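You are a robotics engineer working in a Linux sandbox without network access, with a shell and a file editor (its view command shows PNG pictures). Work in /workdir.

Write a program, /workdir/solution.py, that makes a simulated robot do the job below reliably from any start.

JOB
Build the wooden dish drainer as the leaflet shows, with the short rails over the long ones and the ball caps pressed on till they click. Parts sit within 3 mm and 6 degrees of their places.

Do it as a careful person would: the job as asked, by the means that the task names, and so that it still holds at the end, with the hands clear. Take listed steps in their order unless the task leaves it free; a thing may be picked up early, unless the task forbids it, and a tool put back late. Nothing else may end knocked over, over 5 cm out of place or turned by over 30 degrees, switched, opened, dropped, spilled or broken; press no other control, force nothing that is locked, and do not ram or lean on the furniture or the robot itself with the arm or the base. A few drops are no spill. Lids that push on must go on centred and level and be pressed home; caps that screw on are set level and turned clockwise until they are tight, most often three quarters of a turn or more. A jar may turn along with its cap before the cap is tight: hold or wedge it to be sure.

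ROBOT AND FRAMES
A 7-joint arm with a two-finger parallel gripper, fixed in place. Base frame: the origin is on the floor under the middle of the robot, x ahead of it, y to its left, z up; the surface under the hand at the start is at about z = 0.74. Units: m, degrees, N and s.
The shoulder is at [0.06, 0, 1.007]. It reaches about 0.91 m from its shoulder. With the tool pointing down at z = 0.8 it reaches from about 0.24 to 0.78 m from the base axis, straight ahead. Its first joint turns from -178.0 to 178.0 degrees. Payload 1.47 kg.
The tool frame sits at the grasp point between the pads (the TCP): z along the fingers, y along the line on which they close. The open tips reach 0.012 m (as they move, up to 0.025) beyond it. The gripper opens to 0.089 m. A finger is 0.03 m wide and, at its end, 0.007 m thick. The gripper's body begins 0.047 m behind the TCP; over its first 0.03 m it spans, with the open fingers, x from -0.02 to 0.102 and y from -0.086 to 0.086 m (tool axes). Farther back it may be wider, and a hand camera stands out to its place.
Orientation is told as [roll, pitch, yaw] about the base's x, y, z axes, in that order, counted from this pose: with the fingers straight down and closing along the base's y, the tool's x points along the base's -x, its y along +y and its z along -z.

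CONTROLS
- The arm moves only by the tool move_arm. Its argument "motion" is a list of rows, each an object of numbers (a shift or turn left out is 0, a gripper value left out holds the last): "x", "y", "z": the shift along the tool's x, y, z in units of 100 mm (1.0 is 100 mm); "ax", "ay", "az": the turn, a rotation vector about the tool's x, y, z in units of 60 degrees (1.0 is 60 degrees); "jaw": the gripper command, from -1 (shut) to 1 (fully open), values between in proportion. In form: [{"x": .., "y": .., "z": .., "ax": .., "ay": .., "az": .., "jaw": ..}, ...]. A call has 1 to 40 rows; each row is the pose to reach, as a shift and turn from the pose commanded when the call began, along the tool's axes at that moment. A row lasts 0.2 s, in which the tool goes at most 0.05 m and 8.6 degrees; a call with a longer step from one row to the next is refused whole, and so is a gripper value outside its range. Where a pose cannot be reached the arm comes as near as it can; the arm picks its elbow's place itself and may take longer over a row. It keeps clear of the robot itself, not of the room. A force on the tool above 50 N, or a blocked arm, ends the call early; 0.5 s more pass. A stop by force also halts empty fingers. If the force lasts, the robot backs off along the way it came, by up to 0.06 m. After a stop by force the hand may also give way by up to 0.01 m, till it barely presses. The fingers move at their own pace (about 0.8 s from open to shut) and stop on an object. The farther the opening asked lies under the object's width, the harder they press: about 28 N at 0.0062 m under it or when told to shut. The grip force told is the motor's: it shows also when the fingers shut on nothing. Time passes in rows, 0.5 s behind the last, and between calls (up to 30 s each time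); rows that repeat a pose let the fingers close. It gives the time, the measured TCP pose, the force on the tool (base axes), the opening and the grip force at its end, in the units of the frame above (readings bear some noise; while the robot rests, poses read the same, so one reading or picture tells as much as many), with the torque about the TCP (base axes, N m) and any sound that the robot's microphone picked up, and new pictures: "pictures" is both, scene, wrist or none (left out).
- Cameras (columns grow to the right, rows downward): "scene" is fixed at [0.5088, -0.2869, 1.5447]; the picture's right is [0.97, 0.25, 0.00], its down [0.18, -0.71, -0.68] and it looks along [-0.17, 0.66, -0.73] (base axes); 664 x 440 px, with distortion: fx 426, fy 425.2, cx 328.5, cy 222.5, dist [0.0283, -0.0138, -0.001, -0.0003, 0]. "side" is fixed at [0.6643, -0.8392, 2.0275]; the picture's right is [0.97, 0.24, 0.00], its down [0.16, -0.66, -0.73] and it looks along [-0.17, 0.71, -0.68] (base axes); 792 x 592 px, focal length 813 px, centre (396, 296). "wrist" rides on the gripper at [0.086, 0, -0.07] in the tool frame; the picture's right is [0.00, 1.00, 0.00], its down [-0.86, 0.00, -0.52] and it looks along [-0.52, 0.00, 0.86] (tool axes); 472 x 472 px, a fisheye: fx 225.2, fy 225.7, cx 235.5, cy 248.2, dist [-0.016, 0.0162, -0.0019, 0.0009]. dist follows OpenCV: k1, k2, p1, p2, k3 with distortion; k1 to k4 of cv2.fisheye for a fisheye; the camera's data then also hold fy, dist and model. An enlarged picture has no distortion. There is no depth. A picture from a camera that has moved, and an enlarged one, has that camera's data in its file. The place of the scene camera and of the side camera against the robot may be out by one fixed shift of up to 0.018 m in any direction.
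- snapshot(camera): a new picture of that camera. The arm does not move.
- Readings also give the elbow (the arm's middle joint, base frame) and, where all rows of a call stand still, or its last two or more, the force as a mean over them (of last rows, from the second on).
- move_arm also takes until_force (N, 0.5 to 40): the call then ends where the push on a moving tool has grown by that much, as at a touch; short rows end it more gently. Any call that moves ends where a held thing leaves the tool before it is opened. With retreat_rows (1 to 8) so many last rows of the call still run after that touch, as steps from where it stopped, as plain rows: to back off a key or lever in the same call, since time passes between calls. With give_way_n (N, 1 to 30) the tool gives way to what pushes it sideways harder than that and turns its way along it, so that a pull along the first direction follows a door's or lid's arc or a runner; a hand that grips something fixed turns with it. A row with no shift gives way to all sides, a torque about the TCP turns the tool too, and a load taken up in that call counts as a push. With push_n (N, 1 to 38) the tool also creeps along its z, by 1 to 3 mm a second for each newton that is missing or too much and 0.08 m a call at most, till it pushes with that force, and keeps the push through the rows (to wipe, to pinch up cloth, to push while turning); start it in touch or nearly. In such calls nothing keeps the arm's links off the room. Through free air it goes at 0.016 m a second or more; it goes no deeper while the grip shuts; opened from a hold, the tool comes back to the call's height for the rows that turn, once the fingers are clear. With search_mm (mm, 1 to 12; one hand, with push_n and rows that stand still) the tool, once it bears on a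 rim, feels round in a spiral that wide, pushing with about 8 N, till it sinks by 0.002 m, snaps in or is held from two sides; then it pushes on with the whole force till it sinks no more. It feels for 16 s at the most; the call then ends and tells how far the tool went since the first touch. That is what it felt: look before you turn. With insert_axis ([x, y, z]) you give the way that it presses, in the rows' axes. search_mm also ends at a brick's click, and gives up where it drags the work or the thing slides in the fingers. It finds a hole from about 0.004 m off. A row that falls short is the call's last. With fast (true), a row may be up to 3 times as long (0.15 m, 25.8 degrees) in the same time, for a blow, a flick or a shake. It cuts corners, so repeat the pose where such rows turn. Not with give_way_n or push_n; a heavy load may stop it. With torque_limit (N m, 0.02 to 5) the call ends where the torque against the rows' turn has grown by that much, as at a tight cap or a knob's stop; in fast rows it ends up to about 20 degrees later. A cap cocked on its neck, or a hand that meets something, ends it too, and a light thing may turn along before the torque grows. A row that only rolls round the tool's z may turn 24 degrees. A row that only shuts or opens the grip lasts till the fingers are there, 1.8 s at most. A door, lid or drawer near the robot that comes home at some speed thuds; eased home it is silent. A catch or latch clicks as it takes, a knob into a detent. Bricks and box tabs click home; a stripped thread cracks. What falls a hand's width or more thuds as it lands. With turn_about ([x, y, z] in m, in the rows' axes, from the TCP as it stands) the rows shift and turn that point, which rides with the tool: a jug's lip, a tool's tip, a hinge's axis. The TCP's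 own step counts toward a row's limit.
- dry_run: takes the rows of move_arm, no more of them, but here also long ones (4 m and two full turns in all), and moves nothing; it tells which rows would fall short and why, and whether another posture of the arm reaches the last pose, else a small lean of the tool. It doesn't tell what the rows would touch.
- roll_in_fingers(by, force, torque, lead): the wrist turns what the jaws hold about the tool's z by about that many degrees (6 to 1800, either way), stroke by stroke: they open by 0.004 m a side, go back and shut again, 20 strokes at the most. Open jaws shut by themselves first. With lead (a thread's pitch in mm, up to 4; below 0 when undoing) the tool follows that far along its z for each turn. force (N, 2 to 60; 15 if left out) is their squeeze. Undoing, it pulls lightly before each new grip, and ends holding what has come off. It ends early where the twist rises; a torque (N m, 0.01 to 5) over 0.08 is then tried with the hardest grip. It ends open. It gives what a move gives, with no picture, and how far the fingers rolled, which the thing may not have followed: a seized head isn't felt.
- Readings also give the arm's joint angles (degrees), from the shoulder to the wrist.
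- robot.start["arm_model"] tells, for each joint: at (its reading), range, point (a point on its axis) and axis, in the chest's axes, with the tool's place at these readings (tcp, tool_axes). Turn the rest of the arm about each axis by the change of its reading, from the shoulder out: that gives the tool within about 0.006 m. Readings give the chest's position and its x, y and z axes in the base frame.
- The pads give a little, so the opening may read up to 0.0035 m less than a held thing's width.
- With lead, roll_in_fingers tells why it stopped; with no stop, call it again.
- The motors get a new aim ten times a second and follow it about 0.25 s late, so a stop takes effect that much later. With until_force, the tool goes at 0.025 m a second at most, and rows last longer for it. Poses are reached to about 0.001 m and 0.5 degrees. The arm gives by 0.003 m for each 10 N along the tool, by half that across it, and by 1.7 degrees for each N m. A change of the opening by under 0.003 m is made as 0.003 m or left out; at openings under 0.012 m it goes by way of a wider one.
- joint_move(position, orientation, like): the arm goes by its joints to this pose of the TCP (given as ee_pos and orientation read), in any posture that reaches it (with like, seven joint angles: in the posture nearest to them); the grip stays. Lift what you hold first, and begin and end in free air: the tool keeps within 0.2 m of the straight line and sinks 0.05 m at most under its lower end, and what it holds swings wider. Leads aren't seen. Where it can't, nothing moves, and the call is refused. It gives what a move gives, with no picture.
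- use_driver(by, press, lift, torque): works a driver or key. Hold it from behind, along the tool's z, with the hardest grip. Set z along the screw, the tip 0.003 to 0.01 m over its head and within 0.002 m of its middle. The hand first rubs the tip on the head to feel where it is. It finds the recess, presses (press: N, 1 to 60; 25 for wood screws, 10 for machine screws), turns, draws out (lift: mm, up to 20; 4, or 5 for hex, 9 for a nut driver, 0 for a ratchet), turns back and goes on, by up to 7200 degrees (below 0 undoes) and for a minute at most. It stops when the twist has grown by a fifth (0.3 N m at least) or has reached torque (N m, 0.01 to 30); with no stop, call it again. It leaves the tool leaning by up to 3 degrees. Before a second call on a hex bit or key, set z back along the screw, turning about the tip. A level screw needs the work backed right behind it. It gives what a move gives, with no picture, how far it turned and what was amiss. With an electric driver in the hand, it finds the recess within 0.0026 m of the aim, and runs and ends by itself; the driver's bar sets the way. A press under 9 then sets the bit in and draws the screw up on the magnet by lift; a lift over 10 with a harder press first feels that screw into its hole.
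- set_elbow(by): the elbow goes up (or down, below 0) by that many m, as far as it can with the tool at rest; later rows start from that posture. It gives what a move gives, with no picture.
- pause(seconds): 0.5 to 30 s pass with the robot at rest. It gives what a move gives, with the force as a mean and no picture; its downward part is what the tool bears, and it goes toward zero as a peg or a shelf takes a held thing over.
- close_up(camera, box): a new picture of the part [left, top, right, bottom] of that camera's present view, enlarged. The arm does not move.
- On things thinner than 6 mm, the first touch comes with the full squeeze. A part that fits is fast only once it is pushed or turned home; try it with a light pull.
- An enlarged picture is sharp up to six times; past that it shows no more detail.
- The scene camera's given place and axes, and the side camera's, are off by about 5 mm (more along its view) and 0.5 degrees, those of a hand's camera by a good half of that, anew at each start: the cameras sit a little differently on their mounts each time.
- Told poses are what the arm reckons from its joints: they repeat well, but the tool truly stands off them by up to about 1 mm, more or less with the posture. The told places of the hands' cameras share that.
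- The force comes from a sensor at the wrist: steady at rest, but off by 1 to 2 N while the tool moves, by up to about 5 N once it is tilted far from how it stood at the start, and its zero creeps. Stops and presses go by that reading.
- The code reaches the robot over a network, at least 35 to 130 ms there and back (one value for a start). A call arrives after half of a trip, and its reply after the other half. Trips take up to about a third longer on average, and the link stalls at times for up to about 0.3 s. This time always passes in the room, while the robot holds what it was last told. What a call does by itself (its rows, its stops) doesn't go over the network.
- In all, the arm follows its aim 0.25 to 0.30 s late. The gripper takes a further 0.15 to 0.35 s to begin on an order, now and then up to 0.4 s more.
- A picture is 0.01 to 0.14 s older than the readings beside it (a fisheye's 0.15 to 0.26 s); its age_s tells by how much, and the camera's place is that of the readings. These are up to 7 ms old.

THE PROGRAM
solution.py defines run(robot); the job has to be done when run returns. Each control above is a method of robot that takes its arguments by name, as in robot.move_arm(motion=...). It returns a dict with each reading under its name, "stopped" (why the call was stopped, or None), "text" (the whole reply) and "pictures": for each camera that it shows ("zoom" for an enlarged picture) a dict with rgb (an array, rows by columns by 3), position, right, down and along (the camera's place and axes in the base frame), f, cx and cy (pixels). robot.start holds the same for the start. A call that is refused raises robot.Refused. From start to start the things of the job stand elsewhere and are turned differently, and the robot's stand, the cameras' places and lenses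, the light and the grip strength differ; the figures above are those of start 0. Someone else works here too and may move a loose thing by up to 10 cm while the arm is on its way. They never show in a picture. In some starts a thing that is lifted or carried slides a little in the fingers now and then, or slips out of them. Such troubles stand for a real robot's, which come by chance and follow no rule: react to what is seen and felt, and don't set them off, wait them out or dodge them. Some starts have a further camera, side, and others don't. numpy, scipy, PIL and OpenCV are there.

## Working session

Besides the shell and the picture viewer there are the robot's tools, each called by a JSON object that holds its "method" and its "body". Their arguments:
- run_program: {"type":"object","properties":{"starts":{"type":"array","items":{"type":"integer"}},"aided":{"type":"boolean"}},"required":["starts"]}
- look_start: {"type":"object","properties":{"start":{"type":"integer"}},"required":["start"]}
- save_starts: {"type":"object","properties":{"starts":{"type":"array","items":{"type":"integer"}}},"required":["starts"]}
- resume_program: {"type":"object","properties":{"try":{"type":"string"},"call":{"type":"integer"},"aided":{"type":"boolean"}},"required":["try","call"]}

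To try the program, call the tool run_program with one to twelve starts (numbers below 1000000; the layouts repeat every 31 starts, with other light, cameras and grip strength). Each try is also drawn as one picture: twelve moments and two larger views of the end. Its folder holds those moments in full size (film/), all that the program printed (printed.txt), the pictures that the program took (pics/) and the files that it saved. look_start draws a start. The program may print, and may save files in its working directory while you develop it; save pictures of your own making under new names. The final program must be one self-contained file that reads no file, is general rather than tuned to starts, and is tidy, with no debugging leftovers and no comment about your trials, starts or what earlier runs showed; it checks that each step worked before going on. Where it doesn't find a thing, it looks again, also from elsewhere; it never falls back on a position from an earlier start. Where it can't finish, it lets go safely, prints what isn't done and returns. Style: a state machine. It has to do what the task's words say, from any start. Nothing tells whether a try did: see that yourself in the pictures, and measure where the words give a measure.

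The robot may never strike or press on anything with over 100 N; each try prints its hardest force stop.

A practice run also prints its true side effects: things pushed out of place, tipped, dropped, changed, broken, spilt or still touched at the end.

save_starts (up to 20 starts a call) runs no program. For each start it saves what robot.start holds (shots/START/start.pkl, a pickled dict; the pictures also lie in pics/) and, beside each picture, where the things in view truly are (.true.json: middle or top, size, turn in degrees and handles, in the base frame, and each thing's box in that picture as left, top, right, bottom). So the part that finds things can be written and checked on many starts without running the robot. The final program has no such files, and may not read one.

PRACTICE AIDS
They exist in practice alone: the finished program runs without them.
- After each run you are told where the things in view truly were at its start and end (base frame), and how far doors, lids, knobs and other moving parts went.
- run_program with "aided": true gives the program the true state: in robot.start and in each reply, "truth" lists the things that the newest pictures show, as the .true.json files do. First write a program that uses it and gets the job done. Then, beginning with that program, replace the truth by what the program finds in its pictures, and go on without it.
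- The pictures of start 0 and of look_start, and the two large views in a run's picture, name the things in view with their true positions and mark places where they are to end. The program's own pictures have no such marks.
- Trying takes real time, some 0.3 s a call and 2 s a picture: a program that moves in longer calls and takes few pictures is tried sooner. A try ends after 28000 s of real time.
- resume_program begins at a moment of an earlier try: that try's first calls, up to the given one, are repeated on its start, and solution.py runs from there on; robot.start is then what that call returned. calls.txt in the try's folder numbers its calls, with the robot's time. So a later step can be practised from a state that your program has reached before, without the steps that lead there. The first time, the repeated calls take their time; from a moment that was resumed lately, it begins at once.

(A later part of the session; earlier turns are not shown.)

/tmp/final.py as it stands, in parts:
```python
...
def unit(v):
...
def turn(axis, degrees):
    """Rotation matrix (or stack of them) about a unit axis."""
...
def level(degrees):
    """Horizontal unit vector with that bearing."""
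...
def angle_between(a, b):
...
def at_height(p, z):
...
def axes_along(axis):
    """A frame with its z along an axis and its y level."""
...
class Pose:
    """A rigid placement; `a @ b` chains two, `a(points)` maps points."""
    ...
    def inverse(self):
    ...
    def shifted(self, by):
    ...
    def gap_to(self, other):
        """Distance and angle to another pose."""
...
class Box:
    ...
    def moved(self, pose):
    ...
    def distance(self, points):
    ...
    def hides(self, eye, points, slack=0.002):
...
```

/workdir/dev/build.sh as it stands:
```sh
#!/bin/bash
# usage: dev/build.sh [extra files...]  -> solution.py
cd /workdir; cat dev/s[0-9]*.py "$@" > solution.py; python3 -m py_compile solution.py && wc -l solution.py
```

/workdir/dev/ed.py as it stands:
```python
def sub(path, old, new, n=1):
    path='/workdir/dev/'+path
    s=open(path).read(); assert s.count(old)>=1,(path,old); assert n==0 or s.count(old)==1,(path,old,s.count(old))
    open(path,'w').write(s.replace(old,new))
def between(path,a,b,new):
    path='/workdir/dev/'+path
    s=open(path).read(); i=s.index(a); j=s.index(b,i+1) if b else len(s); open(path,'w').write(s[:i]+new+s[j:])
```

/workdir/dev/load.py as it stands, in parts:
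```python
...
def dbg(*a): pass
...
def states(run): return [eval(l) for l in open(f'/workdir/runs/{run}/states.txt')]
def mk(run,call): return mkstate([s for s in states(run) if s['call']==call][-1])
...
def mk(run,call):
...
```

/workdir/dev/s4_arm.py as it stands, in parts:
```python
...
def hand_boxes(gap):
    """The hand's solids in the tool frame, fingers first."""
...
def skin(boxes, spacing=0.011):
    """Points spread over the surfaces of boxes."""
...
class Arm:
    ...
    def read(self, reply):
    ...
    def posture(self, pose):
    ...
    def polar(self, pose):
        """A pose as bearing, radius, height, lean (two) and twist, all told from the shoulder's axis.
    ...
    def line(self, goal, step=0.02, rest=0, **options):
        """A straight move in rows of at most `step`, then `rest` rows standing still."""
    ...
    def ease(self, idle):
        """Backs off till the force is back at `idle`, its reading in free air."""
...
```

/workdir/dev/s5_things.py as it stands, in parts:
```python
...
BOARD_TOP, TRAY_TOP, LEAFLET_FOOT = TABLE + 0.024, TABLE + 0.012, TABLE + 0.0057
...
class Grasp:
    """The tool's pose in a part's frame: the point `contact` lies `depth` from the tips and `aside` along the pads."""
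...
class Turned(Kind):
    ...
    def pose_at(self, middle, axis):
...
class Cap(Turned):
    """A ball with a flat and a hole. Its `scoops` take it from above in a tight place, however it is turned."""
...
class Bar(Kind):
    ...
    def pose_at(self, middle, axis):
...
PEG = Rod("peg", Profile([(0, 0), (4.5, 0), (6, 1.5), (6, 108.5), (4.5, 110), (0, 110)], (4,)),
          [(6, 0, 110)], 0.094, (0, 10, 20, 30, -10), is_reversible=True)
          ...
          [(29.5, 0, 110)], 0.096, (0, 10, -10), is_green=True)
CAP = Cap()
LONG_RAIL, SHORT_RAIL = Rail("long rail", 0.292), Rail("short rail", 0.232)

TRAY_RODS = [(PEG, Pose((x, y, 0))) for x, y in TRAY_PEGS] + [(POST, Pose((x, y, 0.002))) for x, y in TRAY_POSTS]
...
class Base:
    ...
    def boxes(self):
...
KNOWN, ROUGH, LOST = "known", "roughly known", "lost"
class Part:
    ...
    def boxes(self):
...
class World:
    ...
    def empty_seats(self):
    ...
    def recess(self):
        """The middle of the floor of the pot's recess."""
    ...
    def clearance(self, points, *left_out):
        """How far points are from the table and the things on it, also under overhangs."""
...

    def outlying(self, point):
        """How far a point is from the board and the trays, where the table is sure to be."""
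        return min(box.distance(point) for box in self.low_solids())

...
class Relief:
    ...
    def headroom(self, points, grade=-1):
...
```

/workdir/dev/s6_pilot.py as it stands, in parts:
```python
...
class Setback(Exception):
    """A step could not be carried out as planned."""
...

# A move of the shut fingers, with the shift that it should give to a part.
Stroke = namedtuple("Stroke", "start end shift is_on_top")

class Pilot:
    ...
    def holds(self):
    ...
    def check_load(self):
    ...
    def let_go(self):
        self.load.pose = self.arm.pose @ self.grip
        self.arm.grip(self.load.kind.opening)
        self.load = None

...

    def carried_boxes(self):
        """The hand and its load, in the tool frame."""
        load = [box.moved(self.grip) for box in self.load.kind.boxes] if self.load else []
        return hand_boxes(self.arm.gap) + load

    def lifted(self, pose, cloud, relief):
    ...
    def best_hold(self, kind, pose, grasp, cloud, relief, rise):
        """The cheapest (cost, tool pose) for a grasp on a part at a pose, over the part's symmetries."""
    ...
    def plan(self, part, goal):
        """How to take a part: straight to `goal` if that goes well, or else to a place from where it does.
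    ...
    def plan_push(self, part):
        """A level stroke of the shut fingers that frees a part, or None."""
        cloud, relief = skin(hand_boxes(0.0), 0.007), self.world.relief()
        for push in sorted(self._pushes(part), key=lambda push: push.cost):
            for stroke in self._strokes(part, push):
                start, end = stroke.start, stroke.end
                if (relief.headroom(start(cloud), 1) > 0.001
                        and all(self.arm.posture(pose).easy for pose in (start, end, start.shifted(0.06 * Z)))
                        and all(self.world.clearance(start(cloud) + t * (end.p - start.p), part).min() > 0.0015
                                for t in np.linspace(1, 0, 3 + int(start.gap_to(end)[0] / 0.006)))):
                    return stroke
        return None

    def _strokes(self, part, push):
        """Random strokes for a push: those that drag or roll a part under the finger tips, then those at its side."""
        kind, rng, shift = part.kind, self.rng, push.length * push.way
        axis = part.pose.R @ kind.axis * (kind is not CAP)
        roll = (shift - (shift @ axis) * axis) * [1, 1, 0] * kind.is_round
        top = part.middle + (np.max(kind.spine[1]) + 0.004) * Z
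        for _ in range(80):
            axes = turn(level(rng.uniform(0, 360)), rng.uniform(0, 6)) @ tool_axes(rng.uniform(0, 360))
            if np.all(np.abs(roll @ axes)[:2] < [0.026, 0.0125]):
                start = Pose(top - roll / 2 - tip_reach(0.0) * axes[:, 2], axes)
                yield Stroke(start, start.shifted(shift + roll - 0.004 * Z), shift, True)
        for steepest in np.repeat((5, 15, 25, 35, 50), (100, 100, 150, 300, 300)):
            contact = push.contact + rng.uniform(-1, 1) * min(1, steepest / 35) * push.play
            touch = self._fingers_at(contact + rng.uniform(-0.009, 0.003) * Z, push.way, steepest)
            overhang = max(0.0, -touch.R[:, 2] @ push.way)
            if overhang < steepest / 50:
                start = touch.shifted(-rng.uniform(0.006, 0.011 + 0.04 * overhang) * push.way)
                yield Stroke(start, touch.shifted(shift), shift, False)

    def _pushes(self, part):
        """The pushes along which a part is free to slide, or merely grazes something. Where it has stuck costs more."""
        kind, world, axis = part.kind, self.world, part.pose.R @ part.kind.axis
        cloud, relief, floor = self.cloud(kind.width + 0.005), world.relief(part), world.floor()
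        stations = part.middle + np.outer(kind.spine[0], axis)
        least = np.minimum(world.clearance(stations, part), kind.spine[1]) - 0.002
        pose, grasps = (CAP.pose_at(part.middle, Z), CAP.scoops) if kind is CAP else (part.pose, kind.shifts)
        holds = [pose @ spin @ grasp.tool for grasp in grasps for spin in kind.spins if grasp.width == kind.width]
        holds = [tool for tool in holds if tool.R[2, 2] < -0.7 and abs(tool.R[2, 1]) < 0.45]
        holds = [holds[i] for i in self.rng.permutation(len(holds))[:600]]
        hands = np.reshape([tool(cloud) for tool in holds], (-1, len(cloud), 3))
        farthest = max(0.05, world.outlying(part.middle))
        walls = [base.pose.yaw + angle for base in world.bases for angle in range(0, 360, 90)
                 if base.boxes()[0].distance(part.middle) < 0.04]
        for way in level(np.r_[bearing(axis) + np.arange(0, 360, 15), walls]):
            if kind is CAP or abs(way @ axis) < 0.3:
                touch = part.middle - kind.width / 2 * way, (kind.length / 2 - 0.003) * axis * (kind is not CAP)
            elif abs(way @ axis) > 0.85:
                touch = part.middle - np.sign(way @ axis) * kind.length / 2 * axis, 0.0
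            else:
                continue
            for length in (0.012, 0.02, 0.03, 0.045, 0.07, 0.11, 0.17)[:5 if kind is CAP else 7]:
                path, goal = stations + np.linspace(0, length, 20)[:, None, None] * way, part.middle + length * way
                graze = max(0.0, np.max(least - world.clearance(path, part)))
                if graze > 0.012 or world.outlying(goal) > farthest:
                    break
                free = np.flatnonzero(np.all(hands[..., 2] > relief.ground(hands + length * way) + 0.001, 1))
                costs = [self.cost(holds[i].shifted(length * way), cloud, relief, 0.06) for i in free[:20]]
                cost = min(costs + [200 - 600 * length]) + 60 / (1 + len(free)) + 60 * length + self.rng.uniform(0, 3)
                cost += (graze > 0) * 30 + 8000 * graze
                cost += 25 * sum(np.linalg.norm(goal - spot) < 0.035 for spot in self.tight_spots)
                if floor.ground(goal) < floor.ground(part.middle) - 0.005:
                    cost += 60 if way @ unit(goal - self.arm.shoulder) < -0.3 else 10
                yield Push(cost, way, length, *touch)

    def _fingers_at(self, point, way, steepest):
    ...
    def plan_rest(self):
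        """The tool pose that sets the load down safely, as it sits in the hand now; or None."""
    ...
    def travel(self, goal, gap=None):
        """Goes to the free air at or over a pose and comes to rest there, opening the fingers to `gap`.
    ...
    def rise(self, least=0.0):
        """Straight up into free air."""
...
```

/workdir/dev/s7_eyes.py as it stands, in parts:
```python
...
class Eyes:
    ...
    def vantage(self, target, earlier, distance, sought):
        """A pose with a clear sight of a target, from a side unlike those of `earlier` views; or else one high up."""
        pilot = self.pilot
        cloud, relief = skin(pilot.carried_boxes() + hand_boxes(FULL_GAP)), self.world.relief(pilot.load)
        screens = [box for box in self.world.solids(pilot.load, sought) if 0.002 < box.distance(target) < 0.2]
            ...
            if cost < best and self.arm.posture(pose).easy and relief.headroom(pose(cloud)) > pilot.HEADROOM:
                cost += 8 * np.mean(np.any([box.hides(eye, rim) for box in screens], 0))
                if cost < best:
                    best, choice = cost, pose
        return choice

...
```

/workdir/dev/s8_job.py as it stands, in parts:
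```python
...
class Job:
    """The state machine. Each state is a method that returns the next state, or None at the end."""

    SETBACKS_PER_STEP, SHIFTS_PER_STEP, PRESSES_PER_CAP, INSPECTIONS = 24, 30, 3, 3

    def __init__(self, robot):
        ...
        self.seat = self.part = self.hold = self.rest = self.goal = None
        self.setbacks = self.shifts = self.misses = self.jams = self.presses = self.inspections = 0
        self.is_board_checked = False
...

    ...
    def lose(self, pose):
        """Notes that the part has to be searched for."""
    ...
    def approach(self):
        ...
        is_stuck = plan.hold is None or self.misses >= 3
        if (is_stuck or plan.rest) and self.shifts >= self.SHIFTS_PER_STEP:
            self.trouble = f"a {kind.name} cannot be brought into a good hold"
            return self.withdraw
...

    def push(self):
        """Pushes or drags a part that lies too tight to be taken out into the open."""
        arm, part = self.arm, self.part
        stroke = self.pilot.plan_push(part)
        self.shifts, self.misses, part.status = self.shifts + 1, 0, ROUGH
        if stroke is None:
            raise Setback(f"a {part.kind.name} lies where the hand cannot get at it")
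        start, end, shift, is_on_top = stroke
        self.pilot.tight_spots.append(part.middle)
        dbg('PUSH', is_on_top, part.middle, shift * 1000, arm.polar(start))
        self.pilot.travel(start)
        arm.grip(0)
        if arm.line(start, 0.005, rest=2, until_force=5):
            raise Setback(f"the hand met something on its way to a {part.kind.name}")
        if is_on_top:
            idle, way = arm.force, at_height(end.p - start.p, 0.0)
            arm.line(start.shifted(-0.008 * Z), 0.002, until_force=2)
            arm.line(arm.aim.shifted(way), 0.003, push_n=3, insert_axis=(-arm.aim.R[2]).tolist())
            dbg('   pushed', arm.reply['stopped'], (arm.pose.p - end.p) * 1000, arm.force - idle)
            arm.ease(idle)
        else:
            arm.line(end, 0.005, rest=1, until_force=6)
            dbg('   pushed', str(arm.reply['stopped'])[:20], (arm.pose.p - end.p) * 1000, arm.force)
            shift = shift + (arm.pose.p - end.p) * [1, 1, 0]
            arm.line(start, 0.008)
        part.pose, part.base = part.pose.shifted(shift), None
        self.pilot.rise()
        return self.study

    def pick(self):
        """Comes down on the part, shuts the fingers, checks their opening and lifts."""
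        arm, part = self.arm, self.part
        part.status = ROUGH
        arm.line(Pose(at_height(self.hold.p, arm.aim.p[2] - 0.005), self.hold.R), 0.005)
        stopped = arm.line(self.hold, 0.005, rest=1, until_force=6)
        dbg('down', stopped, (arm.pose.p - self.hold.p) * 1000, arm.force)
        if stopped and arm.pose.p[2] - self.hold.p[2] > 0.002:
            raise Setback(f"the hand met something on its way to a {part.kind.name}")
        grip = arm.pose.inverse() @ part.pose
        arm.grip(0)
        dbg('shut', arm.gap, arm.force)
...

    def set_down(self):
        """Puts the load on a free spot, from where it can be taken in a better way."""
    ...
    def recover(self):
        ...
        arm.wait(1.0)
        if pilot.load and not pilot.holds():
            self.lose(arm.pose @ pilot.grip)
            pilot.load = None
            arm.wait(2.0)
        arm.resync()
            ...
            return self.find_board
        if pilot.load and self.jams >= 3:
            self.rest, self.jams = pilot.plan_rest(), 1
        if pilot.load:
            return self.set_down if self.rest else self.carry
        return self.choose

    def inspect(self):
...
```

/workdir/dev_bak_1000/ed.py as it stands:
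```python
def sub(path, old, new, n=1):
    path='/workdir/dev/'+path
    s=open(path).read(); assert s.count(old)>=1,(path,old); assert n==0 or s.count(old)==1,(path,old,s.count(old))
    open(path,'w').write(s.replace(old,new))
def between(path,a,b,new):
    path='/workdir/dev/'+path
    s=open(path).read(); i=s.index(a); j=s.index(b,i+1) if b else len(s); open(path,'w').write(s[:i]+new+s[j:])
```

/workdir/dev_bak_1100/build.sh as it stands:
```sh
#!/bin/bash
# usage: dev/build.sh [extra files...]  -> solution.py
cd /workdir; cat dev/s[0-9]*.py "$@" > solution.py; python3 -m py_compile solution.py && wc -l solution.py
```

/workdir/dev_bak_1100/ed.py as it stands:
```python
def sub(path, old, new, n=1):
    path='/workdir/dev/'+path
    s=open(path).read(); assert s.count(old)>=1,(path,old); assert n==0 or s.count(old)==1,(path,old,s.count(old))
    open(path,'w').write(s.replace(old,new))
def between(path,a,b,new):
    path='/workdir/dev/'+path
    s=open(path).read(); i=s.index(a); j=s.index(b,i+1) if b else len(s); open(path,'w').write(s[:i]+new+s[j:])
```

```bash
cd /workdir; cp -r dev dev_bak_1300; cat > /tmp/p.py <<'EOF'
exec(open('/workdir/dev/ed.py').read())
# things
sub('s5_things.py','''CAP = Cap()
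''','''CAP = Cap()
STICK_GRASP = Grasp(PEG.width, 0.104 * Z, 0, 0.008)
''')
sub('s5_things.py','''    def outlying(self, point):''','''    def is_over_board(self, point):
        return self.board.boxes()[0].distance(at_height(point, BOARD_TOP)) < 0.001

    def outlying(self, point):''')
# pilot
sub('s6_pilot.py','''# A move of the shut fingers, with the shift that it should give to a part.
Stroke = namedtuple("Stroke", "start end shift is_on_top")''','''# A move of the shut hand, in by `lead` and on to `end`, with the shift that it should give to a part.
Stroke = namedtuple("Stroke", "lead end shift is_on_top")''')
sub('s6_pilot.py','''        """A level stroke of the shut fingers that frees a part, or None."""
        cloud, relief = skin(hand_boxes(0.0), 0.007), self.world.relief()
        for push in sorted(self._pushes(part), key=lambda push: push.cost):
            for stroke in self._strokes(part, push):
                start, end = stroke.start, stroke.end
                if (relief.headroom(start(cloud), 1) > 0.001
                        and all(self.arm.posture(pose).easy for pose in (start, end, start.shifted(0.06 * Z)))
                        and all(self.world.clearance(start(cloud) + t * (end.p - start.p), part).min() > 0.0015
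                                for t in np.linspace(1, 0, 3 + int(start.gap_to(end)[0] / 0.006)))):
                    return stroke
        return None
''','''        """A level stroke of the shut fingers, or of the peg that they hold, that helps to free a part; or None."""
        cloud = skin(self.carried_boxes() if self.load else hand_boxes(0.0), 0.007)
        relief = self.world.relief(self.load)
        for push in sorted(self._pushes(part), key=lambda push: push.cost):
            for stroke in (self._pokes if self.load else self._strokes)(part, push):
                poses = stroke.lead + [stroke.end]
                if (relief.headroom(poses[0](cloud), 1) > 0.001
                        and all(self.arm.posture(pose).easy for pose in poses + [poses[0].shifted(0.06 * Z)])
                        and all(self.world.clearance(b(cloud) + t * (a.p - b.p), part, self.load).min() > 0.0015
                                for a, b in zip(poses[-2::-1], poses[::-1])
                                for t in np.linspace(0, 1, 3 + int(a.gap_to(b)[0] / 0.006)))):
                    return stroke
        return None

    def plan_loan(self, part):
        """A seated peg, far from a trapped part, and the tool pose that takes it by its very top; or None."""
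        pegs = [peg for peg in self.world.parts if peg.kind is PEG and peg.seat]
        cloud = self.cloud(PEG.width, PEG.opening)
        for peg in sorted(pegs, key=lambda peg: -np.linalg.norm(peg.middle - part.middle)):
            cost, tool = self.best_hold(PEG, peg.pose, STICK_GRASP, cloud, self.world.relief(peg), 0.12)
            if cost < 25:
                return peg, tool
        return None

    def _pokes(self, part, push):
        """Random strokes for a push with the foot of the peg in the hand. The peg goes in lengthwise."""
        rng, shift = self.rng, push.length * push.way
        for steepest in np.repeat((10, 25, 40, 55), (20, 60, 100, 150)):
            axes = turn(level(rng.uniform(0, 360)), rng.uniform(0.3, 1) * steepest) @ turn(Z, rng.uniform(0, 360))
            if axes[:, 2] @ push.way < 0.3:
                touch = Pose(push.contact - PEG.width / 2 * push.way - 0.004 * axes[:, 2], axes) @ self.grip.inverse()
                start = touch.shifted(-rng.uniform(0.004, 0.007) * push.way)
                yield Stroke([start.shifted(0.07 * axes[:, 2]), start], touch.shifted(shift), shift, False)
''')
sub('s6_pilot.py','yield Stroke(start, start.shifted(shift + roll','yield Stroke([start], start.shifted(shift + roll')
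sub('s6_pilot.py','yield Stroke(start, touch.shifted(shift), shift, False)','yield Stroke([start], touch.shifted(shift), shift, False)')
sub('s6_pilot.py','''        """The pushes along which a part is free to slide, or merely grazes something. Where it has stuck costs more."""''',
'''        """The pushes along which a part is free to slide, or merely grazes something.

        Those that end where it can be taken are cheap. Of the others, long ones are preferred, and on the board those
        toward its open end. Places where it has stuck before cost more, and so does a fall, above all for a ball.
        """''')
sub('s6_pilot.py','''        farthest = max(0.05, world.outlying(part.middle))
''','''        farthest = max(0.05, world.outlying(part.middle))
        lengths = (0.012, 0.02, 0.03, 0.045, 0.07, 0.11, 0.17)[:7 if kind is not CAP else 3 if self.load else 5]
        opening = unit(world.recess() - part.middle) if world.is_over_board(part.middle) else None
''')
sub('s6_pilot.py','for length in (0.012, 0.02, 0.03, 0.045, 0.07, 0.11, 0.17)[:5 if kind is CAP else 7]:','for length in lengths:')
sub('s6_pilot.py','''                cost = min(costs + [200 - 600 * length]) + 60 / (1 + len(free)) + 60 * length + self.rng.uniform(0, 3)
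''','''                gain = 600 * length if opening is None else 1500 * length * (way @ opening)
                cost = min(costs + [200 - gain]) + 60 / (1 + len(free)) + 60 * length + self.rng.uniform(0, 3)
''')
sub('s6_pilot.py','''                    cost += 60 if way @ unit(goal - self.arm.shoulder) < -0.3 else 10
''','''                    cost += 60 if way @ unit(goal - self.arm.shoulder) < -0.3 else 10
                    cost += 300 * (kind is CAP and self.load is not None and not world.is_over_board(goal))
''')
# eyes
sub('s7_eyes.py','''                cost += 8 * np.mean(np.any([box.hides(eye, rim) for box in screens], 0))
''','''                load = [box.moved(pose) for box in pilot.load_boxes()]
                cost += 8 * np.mean(np.any([box.hides(eye, rim) for box in screens + load], 0))
''')
sub('s6_pilot.py','''    def carried_boxes(self):
        """The hand and its load, in the tool frame."""
        load = [box.moved(self.grip) for box in self.load.kind.boxes] if self.load else []
        return hand_boxes(self.arm.gap) + load
''','''    def load_boxes(self):
        return [box.moved(self.grip) for box in self.load.kind.boxes] if self.load else []

    def carried_boxes(self):
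        """The hand and its load, in the tool frame."""
        return hand_boxes(self.arm.gap) + self.load_boxes()
''')
sub('s6_pilot.py','''        self.load.pose = self.arm.pose @ self.grip
''','''        self.load.pose, self.load.seat = self.arm.pose @ self.grip, None
''')
# job
sub('s8_job.py','SETBACKS_PER_STEP, SHIFTS_PER_STEP, PRESSES_PER_CAP, INSPECTIONS = 24, 30, 3, 3','SETBACKS_PER_STEP, SHIFTS_PER_STEP, PRESSES_PER_CAP, INSPECTIONS, LOANS = 24, 30, 3, 3, 4')
sub('s8_job.py','self.presses = self.inspections = 0','self.presses = self.inspections = self.loans = 0')
sub('s8_job.py','''        if (is_stuck or plan.rest) and self.shifts >= self.SHIFTS_PER_STEP:
''','''        if self.pilot.load and (not is_stuck or self.shifts >= 20):
            return self.return_peg
        if (is_stuck or plan.rest) and self.shifts >= self.SHIFTS_PER_STEP:
''')
s=open('/workdir/dev/s8_job.py').read()
a=s.index('    def push(self):'); b=s.index('    def set_down(self):')
s=s[:a]+'''    def push(self):
        """Pushes or drags a part that lies too tight to be taken out into the open.

        A peg serves as a stick where the fingers do not reach, as for a cap within the rails.
        """
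        arm, pilot, part = self.arm, self.pilot, self.part
        may_borrow = not pilot.load and self.loans < self.LOANS
        is_caged = part.kind is CAP and self.world.is_over_board(part.middle)
        stroke = None if may_borrow and is_caged else pilot.plan_push(part)
        self.shifts, self.misses, part.status = self.shifts + 1, 0, ROUGH
        if stroke is None and may_borrow:
            return self.borrow_peg
        if stroke is None:
            raise Setback(f"a {part.kind.name} lies where the hand cannot get at it")
        lead, end, shift, is_on_top = stroke
        pilot.tight_spots.append(part.middle)
        dbg('PUSH', is_on_top, self.world.board.pose.inverse()(part.middle) * 1000, shift @ self.world.board.pose.R * 1000, arm.polar(end))
        pilot.travel(lead[0])
        arm.grip(0)
        met = any(arm.line(pose, 0.005, rest=2, until_force=5) for pose in lead)
        if not met and is_on_top:
            idle, way = arm.force, at_height(end.p - lead[-1].p, 0.0)
            arm.line(lead[-1].shifted(-0.008 * Z), 0.002, until_force=2)
            arm.line(arm.aim.shifted(way), 0.003, push_n=3, until_force=8, insert_axis=(-arm.aim.R[2]).tolist())
            dbg('   pushed', arm.reply['stopped'], (arm.pose.p - end.p) * 1000, arm.force - idle)
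            arm.ease(idle)
        elif not met:
            arm.line(end, 0.005, rest=1, until_force=6)
            dbg('   pushed', str(arm.reply['stopped'])[:20], (arm.pose.p - end.p) * 1000, arm.force)
            shift = shift + (arm.pose.p - end.p) * [1, 1, 0]
            arm.line(lead[-1], 0.008)
        if pilot.load:
            arm.line(lead[0], 0.008)
            pilot.check_load()
        if met:
            raise Setback(f"the hand met something on its way to a {part.kind.name}")
        part.pose, part.base = part.pose.shifted(shift), None
        pilot.rise()
        return self.study

    def borrow_peg(self):
        """Draws a peg out of the board. Its seat stays reckoned as filled while it is in the hand."""
        self.loans += 1
        loan = self.pilot.plan_loan(self.part)
        if loan is None:
            raise Setback(f"a {self.part.kind.name} lies where the hand cannot get at it")
        peg, hold = loan
        self.pilot.width = PEG.width
        self.pilot.travel(hold, PEG.opening)
        self.take(peg, hold)
        return self.push

    def return_peg(self):
        """Makes the borrowed peg the part in hand again, so that it is seated before anything else."""
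        self.part, self.rest, self.jams = self.pilot.load, None, 0
        self.seat, self.part.seat = self.part.seat, None
        return self.carry

    def take(self, part, hold):
        """Comes down on a part, shuts the fingers, checks their opening and lifts."""
        arm, pilot = self.arm, self.pilot
        arm.line(Pose(at_height(hold.p, arm.aim.p[2] - 0.005), hold.R), 0.005)
        stopped = arm.line(hold, 0.005, rest=1, until_force=6)
        dbg('down', stopped, (arm.pose.p - hold.p) * 1000, arm.force)
        if stopped and arm.pose.p[2] - hold.p[2] > 0.002:
            raise Setback(f"the hand met something on its way to a {part.kind.name}")
        grip = arm.pose.inverse() @ part.pose
        arm.grip(0)
        dbg('shut', arm.gap, arm.force)
        if not pilot.holds():
            arm.grip(max(arm.gap, pilot.width) + 0.005)
            raise Setback(f"the fingers missed a {part.kind.name}")
        pilot.load, pilot.grip = part, grip.shifted(-grip(part.kind.middle)[1] * Y)
        part.base, part.status, self.misses = None, KNOWN, 0
        pilot.rise(0.03)

    def pick(self):
        """Takes the part. If that fails, it has to be looked at again."""
        self.part.status = ROUGH
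        self.take(self.part, self.hold)
        return self.set_down if self.rest else self.carry

'''+s[b:]
open('/workdir/dev/s8_job.py','w').write(s)
sub('s8_job.py','''        if pilot.load and not pilot.holds():
            self.lose(arm.pose @ pilot.grip)
            pilot.load = None
''','''        if pilot.load and not pilot.holds():
            self.part, self.last_seen, pilot.load = pilot.load, None, None
            self.lose(arm.pose @ pilot.grip)
''')
sub('s8_job.py','''        if pilot.load and self.jams >= 3:
            self.rest, self.jams = pilot.plan_rest(), 1
        if pilot.load:
            return self.set_down if self.rest else self.carry
        return self.choose
''','''        if pilot.load is None or pilot.load is not self.part:
            return self.choose
        if self.jams >= 3:
            self.rest, self.jams = pilot.plan_rest(), 1
        return self.set_down if self.rest else self.carry
''')
EOF
python3 /tmp/p.py; cat > dev/t43.py <<'EOF'
exec(open('/workdir/dev/load.py').read())
import time,sys
from multiprocessing import Pool
def case(run):
    out=[]
    st=states(run)[-1]
    p,w=mk(run,st['call']); B=w.board.pose
    cap=min([q for q in w.parts if q.kind is CAP and not q.seat],key=lambda q:np.linalg.norm(q.middle-B.p))
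    seat=w.empty_seats()[0]
    peg,tool=p.plan_loan(cap); p.load=peg; p.grip=tool.inverse()@peg.pose; p.arm.gap=.012
    for k in range(10):
        t=time.time(); plan=p.plan(cap,B@seat.pose); t1=time.time()
        s=None if plan.hold else p.plan_push(cap)
        out.append(f"{run} {(B.inverse()(cap.middle)*1000).round()} plan {plan.cost:.0f} push {s and ((s.shift@B.R*1000).round(),round(angle_between(s.end.R[:,2],-Z)))} {t1-t:.0f}s {time.time()-t1:.0f}s")
        if not s: break
        p.tight_spots.append(cap.middle); cap.pose=cap.pose.shifted(s.shift)
    return '\n'.join(out)
with Pool(2) as P:
    for o in P.imap(case,['034_start160','034_start162','040_start51','050_start138','050_start143','050_start153']): print(o,flush=True)
EOF
time timeout 560 python3 dev/t43.py
```

```text
034_start160 [-31.  94.  12.] plan inf push (array([12.,  2.,  0.]), 23) 3s 26s
034_start160 [-19.  96.  12.] plan inf push (array([10.,  7.,  0.]), 17) 3s 32s
034_start160 [-10. 103.  12.] plan inf push (array([ 5., 11.,  0.]), 36) 3s 34s
034_start160 [ -5. 114.  12.] plan inf push None 3s 68s
034_start162 [-106.  -31.   12.] plan inf push (array([ 9., 28.,  0.]), 9) 3s 3s
034_start162 [-96.  -2.  12.] plan inf push (array([19., -6.,  0.]), 19) 3s 4s
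034_start162 [-77.  -9.  12.] plan 56 push None 2s 0s
040_start51 [-30. 100.  13.] plan inf push (array([ 0., 20.,  0.]), 54) 3s 28s
040_start51 [-30. 120.  13.] plan inf push None 3s 65s
050_start138 [-71. -56.  12.] plan inf push (array([30., -3.,  0.]), 8) 3s 3s
050_start138 [-41. -59.  12.] plan inf push (array([30.,  0.,  0.]), 5) 4s 3s
050_start138 [-11. -59.  12.] plan inf push (array([12.,  2.,  0.]), 8) 3s 3s
050_start138 [  1. -57.  12.] plan 76 push None 2s 0s
050_start143 [-121.  -82.   11.] plan inf push (array([-12.,   3.,   0.]), 17) 3s 5s
050_start143 [-133.  -79.   11.] plan inf push (array([29.,  9.,  0.]), 38) 3s 5s
050_start143 [-104.  -70.   11.] plan inf push (array([-29.,  -9.,   0.]), 8) 3s 3s
050_start143 [-133.  -79.   11.] plan inf push (array([29.,  9.,  0.]), 38) 3s 8s
050_start143 [-104.  -70.   11.] plan inf push (array([20.,  1.,  0.]), 52) 3s 21s
050_start143 [-84. -69.  11.] plan inf push (array([29.,  9.,  0.]), 7) 3s 3s
050_start143 [-56. -60.  11.] plan inf push (array([30.,  1.,  0.]), 8) 3s 3s
050_start143 [-26. -59.  11.] plan inf push (array([30.,  1.,  0.]), 10) 3s 3s
050_start143 [  4. -58.  11.] plan inf push (array([29.,  9.,  0.]), 6) 3s 3s
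050_start143 [ 33. -49.  11.] plan 85 push None 4s 0s
050_start153 [-69.  42.  12.] plan inf push (array([ 14., -27.,   0.]), 4) 4s 3s
050_start153 [-55.  16.  12.] plan 32 push None 2s 0s
real	3m41.757s
user	6m28.090s
sys	0m7.136s
```

```bash
cd /workdir; cat > /tmp/p.py <<'EOF'
exec(open('/workdir/dev/ed.py').read())
s=open('/workdir/dev/s6_pilot.py').read()
a=s.index('    def _pokes('); b=s.index('    def _strokes(')
s=s[:a]+'''    def _pokes(self, part, push):
        """Random strokes for a push with the foot of the peg in the hand, the most upright first."""
        rng, shift, knob = self.rng, push.length * push.way, push.contact - PEG.width / 2 * push.way
        ups = unit(np.tan(np.radians(np.linspace(1, 60, 1000)))[:, None] * level(rng.uniform(0, 360, 1000)) + Z)
        ups = ups[ups @ push.way < 0.3]
        for along in np.linspace(-0.005, push.length, 5):
            shafts = knob + along * push.way + np.linspace(0.006, 0.11, 18)[:, None, None] * ups
            ups = ups[self.world.clearance(shafts, part, self.load).min(0) > 0.008] if len(ups) else ups
        for up in np.repeat(ups[::len(ups) // 30 + 1], 6, 0):
            touch = Pose(knob - 0.004 * up, axes_along(up) @ turn(Z, rng.uniform(0, 360))) @ self.grip.inverse()
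            start = touch.shifted(-0.005 * push.way)
            yield Stroke([start.shifted(0.07 * up), start], touch.shifted(shift), shift, False)

'''+s[b:]
open('/workdir/dev/s6_pilot.py','w').write(s)
sub('s6_pilot.py','A seated peg, far from a trapped part, and','A seated peg near a trapped part, and')
sub('s6_pilot.py','key=lambda peg: -np.linalg.norm(peg.middle - part.middle)','key=lambda peg: np.linalg.norm(peg.middle - part.middle)')
EOF
python3 /tmp/p.py; time timeout 560 python3 dev/t43.py
```

```text
034_start160 [-31.  94.  12.] plan inf push (array([30., -0.,  0.]), 24) 3s 5s
034_start160 [-1. 94. 12.] plan inf push (array([10.,  7.,  0.]), 14) 3s 3s
034_start160 [  8. 102.  12.] plan inf push (array([12., -0.,  0.]), 36) 3s 3s
034_start160 [ 20. 102.  12.] plan inf push (array([ 8., 18.,  0.]), 47) 3s 6s
034_start160 [ 28. 120.  12.] plan inf push None 3s 12s
034_start162 [-106.  -31.   12.] plan inf push (array([ 9., 28.,  0.]), 2) 3s 3s
034_start162 [-96.  -2.  12.] plan inf push (array([20.,  4.,  0.]), 11) 3s 3s
034_start162 [-77.   2.  12.] plan 56 push None 2s 0s
040_start51 [-30. 100.  13.] plan inf push (array([ 1., 20.,  0.]), 33) 3s 6s
040_start51 [-29. 120.  13.] plan inf push None 3s 12s
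050_start138 [-71. -56.  12.] plan inf push (array([30., -3.,  0.]), 1) 4s 3s
050_start138 [-41. -59.  12.] plan inf push (array([30.,  0.,  0.]), 1) 4s 3s
050_start138 [-11. -59.  12.] plan inf push (array([12.,  2.,  0.]), 1) 3s 3s
050_start138 [  1. -57.  12.] plan 76 push None 2s 0s
050_start143 [-121.  -82.   11.] plan inf push (array([-12.,   3.,   0.]), 11) 3s 4s
050_start143 [-133.  -79.   11.] plan inf push (array([29.,  9.,  0.]), 37) 3s 3s
050_start143 [-104.  -70.   11.] plan inf push (array([29.,  9.,  0.]), 56) 3s 3s
050_start143 [-76. -61.  11.] plan inf push (array([30.,  1.,  0.]), 1) 3s 3s
050_start143 [-46. -60.  11.] plan inf push (array([29.,  9.,  0.]), 1) 3s 3s
050_start143 [-17. -51.  11.] plan inf push (array([19.,  6.,  0.]), 1) 3s 3s
050_start143 [  2. -45.  11.] plan inf push None 3s 7s
050_start153 [-69.  42.  12.] plan inf push (array([ 14., -27.,   0.]), 1) 3s 3s
050_start153 [-55.  16.  12.] plan 32 push None 2s 0s
real	1m31.856s
user	2m30.715s
sys	0m6.847s
```

```bash
cd /workdir; cat > /tmp/p.py <<'EOF'
exec(open('/workdir/dev/ed.py').read())
sub('s6_pilot.py','if graze > 0.012 or world','if graze > (0.002 if kind is CAP else 0.012) or world')
sub('s6_pilot.py','''                cost = min(costs + [200 - gain]) + 60 / (1 + len(free)) + 60 * length + self.rng.uniform(0, 3)
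''','''                cost = min([cost + 60 / (1 + len(free)) for cost in costs] + [260 - gain])
                cost += 60 * length + self.rng.uniform(0, 3)
''')
EOF
python3 /tmp/p.py; sed -i 's/range(10)/range(14)/' dev/t43.py; time timeout 560 python3 dev/t43.py
```

```text
034_start160 [-31.  94.  12.] plan inf push (array([30., -0.,  0.]), 24) 3s 5s
034_start160 [-1. 94. 12.] plan inf push (array([10.,  7.,  0.]), 14) 3s 3s
034_start160 [  8. 102.  12.] plan inf push (array([12., -0.,  0.]), 36) 3s 3s
034_start160 [ 20. 102.  12.] plan inf push (array([18.,  8.,  0.]), 39) 3s 7s
034_start160 [ 39. 109.  12.] plan inf push (array([10.,  7.,  0.]), 47) 3s 6s
034_start160 [ 48. 116.  12.] plan inf push None 3s 11s
034_start162 [-106.  -31.   12.] plan inf push (array([ 9., 28.,  0.]), 2) 3s 2s
034_start162 [-96.  -2.  12.] plan inf push (array([18.,  9.,  0.]), 8) 3s 3s
034_start162 [-79.   7.  12.] plan 98 push None 2s 0s
040_start51 [-30. 100.  13.] plan inf push (array([11.,  5.,  0.]), 26) 3s 7s
040_start51 [-20. 106.  13.] plan inf push (array([9., 8., 0.]), 33) 3s 7s
040_start51 [-11. 114.  13.] plan inf push (array([ 7., 10.,  0.]), 45) 3s 11s
040_start51 [ -4. 124.  13.] plan 65 push None 2s 0s
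050_start138 [-71. -56.  12.] plan inf push (array([30., -3.,  0.]), 1) 3s 2s
050_start138 [-41. -59.  12.] plan inf push (array([30.,  0.,  0.]), 1) 3s 3s
050_start138 [-11. -59.  12.] plan inf push (array([ 8., -9.,  0.]), 1) 3s 2s
050_start138 [ -3. -68.  12.] plan inf push (array([ 4., 11.,  0.]), 18) 4s 3s
050_start138 [  1. -57.  12.] plan 76 push None 2s 0s
050_start143 [-121.  -82.   11.] plan inf push (array([-12.,   3.,   0.]), 15) 3s 4s
050_start143 [-133.  -79.   11.] plan inf push (array([29.,  9.,  0.]), 35) 3s 2s
050_start143 [-104.  -70.   11.] plan inf push (array([-29.,  -9.,   0.]), 7) 3s 3s
050_start143 [-133.  -79.   11.] plan inf push (array([29.,  9.,  0.]), 36) 3s 2s
050_start143 [-104.  -70.   11.] plan inf push (array([29.,  9.,  0.]), 56) 3s 3s
050_start143 [-76. -61.  11.] plan inf push (array([30.,  0.,  0.]), 1) 3s 2s
050_start143 [-46. -61.  11.] plan inf push (array([29.,  9.,  0.]), 1) 3s 2s
050_start143 [-17. -52.  11.] plan inf push (array([ 0., 30.,  0.]), 1) 3s 2s
050_start143 [-17. -22.  11.] plan 105 push None 4s 0s
050_start153 [-69.  42.  12.] plan inf push (array([  7., -29.,   0.]), 1) 3s 2s
050_start153 [-63.  13.  12.] plan 32 push None 2s 0s
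real	1m41.955s
user	2m50.681s
sys	0m7.144s
```

```bash
cd /workdir; cat > dev/t44.py <<'EOF'
exec(open('/workdir/dev/load.py').read())
run='034_start160'; st=states(run)[-1]
p,w=mk(run,st['call']); B=w.board.pose; print(B.p,B.yaw, B.inverse()(w.leaflet.p),B.inverse()(p.arm.shoulder))
cap=min([q for q in w.parts if q.kind is CAP and not q.seat],key=lambda q:np.linalg.norm(q.middle-B.p))
peg,tool=p.plan_loan(cap); p.load=peg; p.grip=tool.inverse()@peg.pose; p.arm.gap=.012
for xy in [(.02,.102),(.048,.116)]:
    cap.pose=CAP.pose_at(B((*xy,.013)),Z)
    cloud=skin(p.carried_boxes(),.007); relief=w.relief(peg)
    for push in sorted(p._pushes(cap),key=lambda q:q.cost):
        if push.length!=.02: continue
        n=[0,0,0,0]
        for s in p._pokes(cap,push):
            poses=s.lead+[s.end]; n[0]+=1
            a=relief.headroom(poses[0](cloud),1)>.001; n[1]+=a
            n[2]+=all(p.arm.posture(q).easy for q in poses+[poses[0].shifted(.06*Z)])
            n[3]+=min(w.clearance(q(cloud),cap,peg).min() for q in poses)>.0015
        print(xy,round(push.cost),(push.way@B.R).round(2),n)
EOF
python3 dev/t44.py
```

```text
[0.42215886 0.45393725 0.764     ] -48.247258077176134 [ 0.01651349  0.20792304 -0.0183    ] [ 0.09748089 -0.57246445  0.243     ]
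(0.02, 0.102) 85 [ 1. -0.  0.] [168, np.int64(44), 32, np.int64(9)]
(0.02, 0.102) 233 [ 0.31 -0.95  0.  ] [174, np.int64(14), 0, np.int64(7)]
(0.02, 0.102) 234 [ 0.55 -0.84  0.  ] [174, np.int64(11), 0, np.int64(9)]
(0.02, 0.102) 235 [ 0.75 -0.67  0.  ] [150, np.int64(17), 0, np.int64(15)]
(0.02, 0.102) 236 [ 0.06 -1.    0.  ] [156, np.int64(5), 0, np.int64(11)]
(0.02, 0.102) 238 [-0. -1.  0.] [150, np.int64(5), 0, np.int64(7)]
(0.02, 0.102) 239 [ 0.89 -0.45  0.  ] [174, np.int64(18), 10, np.int64(8)]
(0.02, 0.102) 240 [-0.2  -0.98  0.  ] [162, np.int64(5), 0, np.int64(3)]
(0.02, 0.102) 243 [ 0.98 -0.2   0.  ] [168, np.int64(28), 14, np.int64(11)]
(0.02, 0.102) 244 [-0.45 -0.89  0.  ] [156, np.int64(4), 0, np.int64(2)]
(0.02, 0.102) 252 [-0.67 -0.75  0.  ] [150, np.int64(6), 0, np.int64(2)]
(0.02, 0.102) 252 [1.   0.06 0.  ] [162, np.int64(43), 50, np.int64(8)]
(0.02, 0.102) 257 [0.95 0.31 0.  ] [168, np.int64(57), 26, np.int64(17)]
(0.02, 0.102) 259 [-0.84 -0.55  0.  ] [156, np.int64(26), 0, np.int64(28)]
(0.02, 0.102) 266 [-0.95 -0.31  0.  ] [168, np.int64(73), 0, np.int64(24)]
(0.02, 0.102) 266 [0.84 0.55 0.  ] [174, np.int64(114), 73, np.int64(22)]
(0.02, 0.102) 273 [0.67 0.75 0.  ] [120, np.int64(112), 50, np.int64(27)]
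(0.02, 0.102) 274 [-1.  0.  0.] [162, np.int64(104), 14, np.int64(57)]
(0.02, 0.102) 275 [-1.   -0.06  0.  ] [174, np.int64(83), 11, np.int64(43)]
(0.02, 0.102) 279 [0.45 0.89 0.  ] [126, np.int64(103), 46, np.int64(30)]
(0.02, 0.102) 280 [-0.98  0.2   0.  ] [162, np.int64(122), 10, np.int64(39)]
(0.02, 0.102) 284 [0.2  0.98 0.  ] [168, np.int64(160), 49, np.int64(49)]
(0.02, 0.102) 285 [-0.89  0.45  0.  ] [162, np.int64(115), 4, np.int64(31)]
(0.02, 0.102) 291 [-0.75  0.67  0.  ] [144, np.int64(130), 21, np.int64(39)]
(0.02, 0.102) 291 [-0.55  0.84  0.  ] [156, np.int64(156), 9, np.int64(43)]
(0.02, 0.102) 301 [-0.31  0.95  0.  ] [126, np.int64(124), 20, np.int64(52)]
(0.02, 0.102) 598 [-0.06  1.    0.  ] [162, np.int64(158), 26, np.int64(54)]
(0.02, 0.102) 599 [-0.  1.  0.] [138, np.int64(135), 26, np.int64(35)]
(0.048, 0.116) 23 [-0.67 -0.75  0.  ] [174, np.int64(106), 0, np.int64(82)]
(0.048, 0.116) 73 [ 0.75 -0.67  0.  ] [174, np.int64(75), 0, np.int64(67)]
(0.048, 0.116) 233 [ 0.06 -1.    0.  ] [180, np.int64(91), 0, np.int64(79)]
(0.048, 0.116) 234 [ 0.31 -0.95  0.  ] [180, np.int64(86), 0, np.int64(68)]
(0.048, 0.116) 235 [-0. -1.  0.] [180, np.int64(75), 0, np.int64(64)]
(0.048, 0.116) 235 [-0.2  -0.98  0.  ] [168, np.int64(84), 0, np.int64(69)]
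(0.048, 0.116) 237 [ 0.55 -0.84  0.  ] [174, np.int64(88), 0, np.int64(79)]
(0.048, 0.116) 241 [-0.45 -0.89  0.  ] [168, np.int64(83), 0, np.int64(75)]
(0.048, 0.116) 245 [ 0.89 -0.45  0.  ] [180, np.int64(104), 0, np.int64(84)]
(0.048, 0.116) 250 [ 0.98 -0.2   0.  ] [168, np.int64(96), 0, np.int64(93)]
(0.048, 0.116) 252 [-0.84 -0.55  0.  ] [168, np.int64(112), 0, np.int64(94)]
(0.048, 0.116) 257 [ 1. -0.  0.] [180, np.int64(107), 0, np.int64(87)]
(0.048, 0.116) 258 [1.   0.06 0.  ] [180, np.int64(97), 0, np.int64(74)]
(0.048, 0.116) 259 [-0.95 -0.31  0.  ] [168, np.int64(105), 0, np.int64(96)]
(0.048, 0.116) 266 [-1.   -0.06  0.  ] [168, np.int64(106), 0, np.int64(96)]
(0.048, 0.116) 269 [-1.  0.  0.] [174, np.int64(119), 0, np.int64(80)]
(0.048, 0.116) 274 [-0.98  0.2   0.  ] [168, np.int64(109), 0, np.int64(87)]
(0.048, 0.116) 347 [0.2  0.98 0.  ] [90, np.int64(84), 0, np.int64(19)]
(0.048, 0.116) 348 [-0.06  1.    0.  ] [138, np.int64(124), 0, np.int64(17)]
(0.048, 0.116) 350 [0.45 0.89 0.  ] [132, np.int64(89), 0, np.int64(12)]
(0.048, 0.116) 351 [-0.31  0.95  0.  ] [144, np.int64(142), 0, np.int64(19)]
(0.048, 0.116) 352 [-0.55  0.84  0.  ] [108, np.int64(70), 0, np.int64(11)]
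(0.048, 0.116) 352 [-0.  1.  0.] [78, np.int64(63), 0, np.int64(7)]
(0.048, 0.116) 354 [0.84 0.55 0.  ] [138, np.int64(57), 0, np.int64(14)]
(0.048, 0.116) 355 [-0.75  0.67  0.  ] [126, np.int64(73), 0, np.int64(24)]
(0.048, 0.116) 360 [-0.89  0.45  0.  ] [156, np.int64(107), 0, np.int64(48)]
(0.048, 0.116) 394 [0.67 0.75 0.  ] [138, np.int64(51), 0, np.int64(12)]
(0.048, 0.116) 576 [0.95 0.31 0.  ] [150, np.int64(76), 6, np.int64(48)]
```

```bash
cd /workdir; cat > /tmp/p.py <<'EOF'
exec(open('/workdir/dev/ed.py').read())
sub('s6_pilot.py','''                        and all(self.arm.posture(pose).easy for pose in poses + [poses[0].shifted(0.06 * Z)])
''','''                        and all(self.arm.posture(pose).possible for pose in (poses[0], poses[0].shifted(0.03 * Z)))
                        and all(self.arm.posture(pose).easy for pose in poses[-2:])
''')
sub('s8_job.py','''        if stroke is None and may_borrow:
            return self.borrow_peg
''','''        if stroke is None and (may_borrow or pilot.load):
            return self.borrow_peg if may_borrow else self.return_peg
''')
sub('s8_job.py','= 24, 30, 3, 3, 4','= 24, 30, 3, 3, 6')
EOF
python3 /tmp/p.py; for s in 138 143 153; do n=$(grep -n INJECT runs/050_start$s/debug.txt | tail -1 | cut -d: -f1); tail -n +$n runs/050_start$s/debug.txt | grep "state at" | head -3; done; cat > dev/xstopcap.py <<'EOF'
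# ---- development only: stop once one more cap is pressed
_choose2=Job.choose
def _stop_choose(self):
    if self.part and self.part.kind is CAP and self.part.is_pressed: dbg('STOP: one more cap'); return self.withdraw
    return _choose2(self)
_stop_choose.__name__='choose'; Job.choose=_stop_choose
EOF
```

```text
   state at call 677 seated 14
   state at call 693 seated 14
   state at call 695 seated 14
   state at call 737 seated 16
   state at call 748 seated 16
   state at call 764 seated 16
   state at call 546 seated 14
   state at call 562 seated 14
   state at call 564 seated 14
```

```bash
cd /workdir; python3 dev/resume.py 050_start138:693 050_start143:764 050_start153:562; dev/build.sh dev/dbg.py dev/r_state.py dev/xstopcap.py
```

```text
2494 solution.py
```

{"method": "resume_program", "body": {"try": "050_start153", "call": 562, "aided": true}}

```text
start 153: the program ran to its end; ended at 1245 s after 101 calls; force stops 0; side effects: none; picture: runs/051_start153/film.png
truly, at the start (base frame, m): drilled drainer board middle [0.528, 0.009, 0.752], turned -88.0 degrees; plate peg middle [0.46, -0.245, 0.807], turned -90.0 degrees; plate peg middle [0.46, -0.315, 0.807], turned -90.0 degrees; plate peg middle [0.46, -0.385, 0.807], turned -90.0 degrees; plate peg middle [0.52, -0.245, 0.807], turned -90.0 degrees; plate peg middle [0.52, -0.315, 0.807], turned -90.0 degrees; plate peg middle [0.52, -0.385, 0.807], turned -90.0 degrees; corner post middle [0.6, -0.228, 0.8], turned -90.0 degrees; corner post middle [0.6, -0.286, 0.8], turned -90.0 degrees; corner post middle [0.6, -0.344, 0.8], turned -90.0 degrees; corner post middle [0.6, -0.402, 0.8], turned -90.0 degrees; long rail middle [0.457, 0.425, 0.767], turned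 -1.0 degrees; short rail middle [0.456, 0.369, 0.767], turned -1.0 degrees; long rail middle [0.456, 0.313, 0.767], turned -1.0 degrees; short rail middle [0.455, 0.257, 0.767], turned -1.0 degrees; cutlery pot middle [0.37, -0.375, 0.807], turned -90.0 degrees
truly, at the end (base frame, m): drilled drainer board middle [0.527, 0.009, 0.752], turned -88.0 degrees; plate peg middle [0.565, 0.054, 0.801], turned 2.0 degrees; plate peg middle [0.484, 0.095, 0.801], turned 74.0 degrees; plate peg middle [0.488, 0.007, 0.801], turned -151.0 degrees; plate peg middle [0.564, 0.098, 0.801], turned -41.0 degrees; plate peg middle [0.567, 0.01, 0.801], turned -179.0 degrees; plate peg middle [0.486, 0.051, 0.801], turned 2.0 degrees; corner post middle [0.624, 0.145, 0.794], turned 35.0 degrees; corner post middle [0.635, -0.119, 0.794], turned -72.0 degrees; corner post middle [0.42, 0.136, 0.794], turned -6.0 degrees; corner post middle [0.431, -0.128, 0.794], turned -72.0 degrees; long rail middle [0.425, 0.005, 0.815], turned 92.0 degrees; short rail middle [0.533, -0.124, 0.825], turned 2.0 degrees; long rail middle [0.63, 0.013, 0.815], turned -87.0 degrees; short rail middle [0.522, 0.14, 0.825], turned 2.0 degrees; cutlery pot middle [0.37, -0.375, 0.807], turned -90.0 degrees
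Not done: 3 x ball cap, 1 x cutlery pot still to be fitted (a ball cap is not where it was).
```

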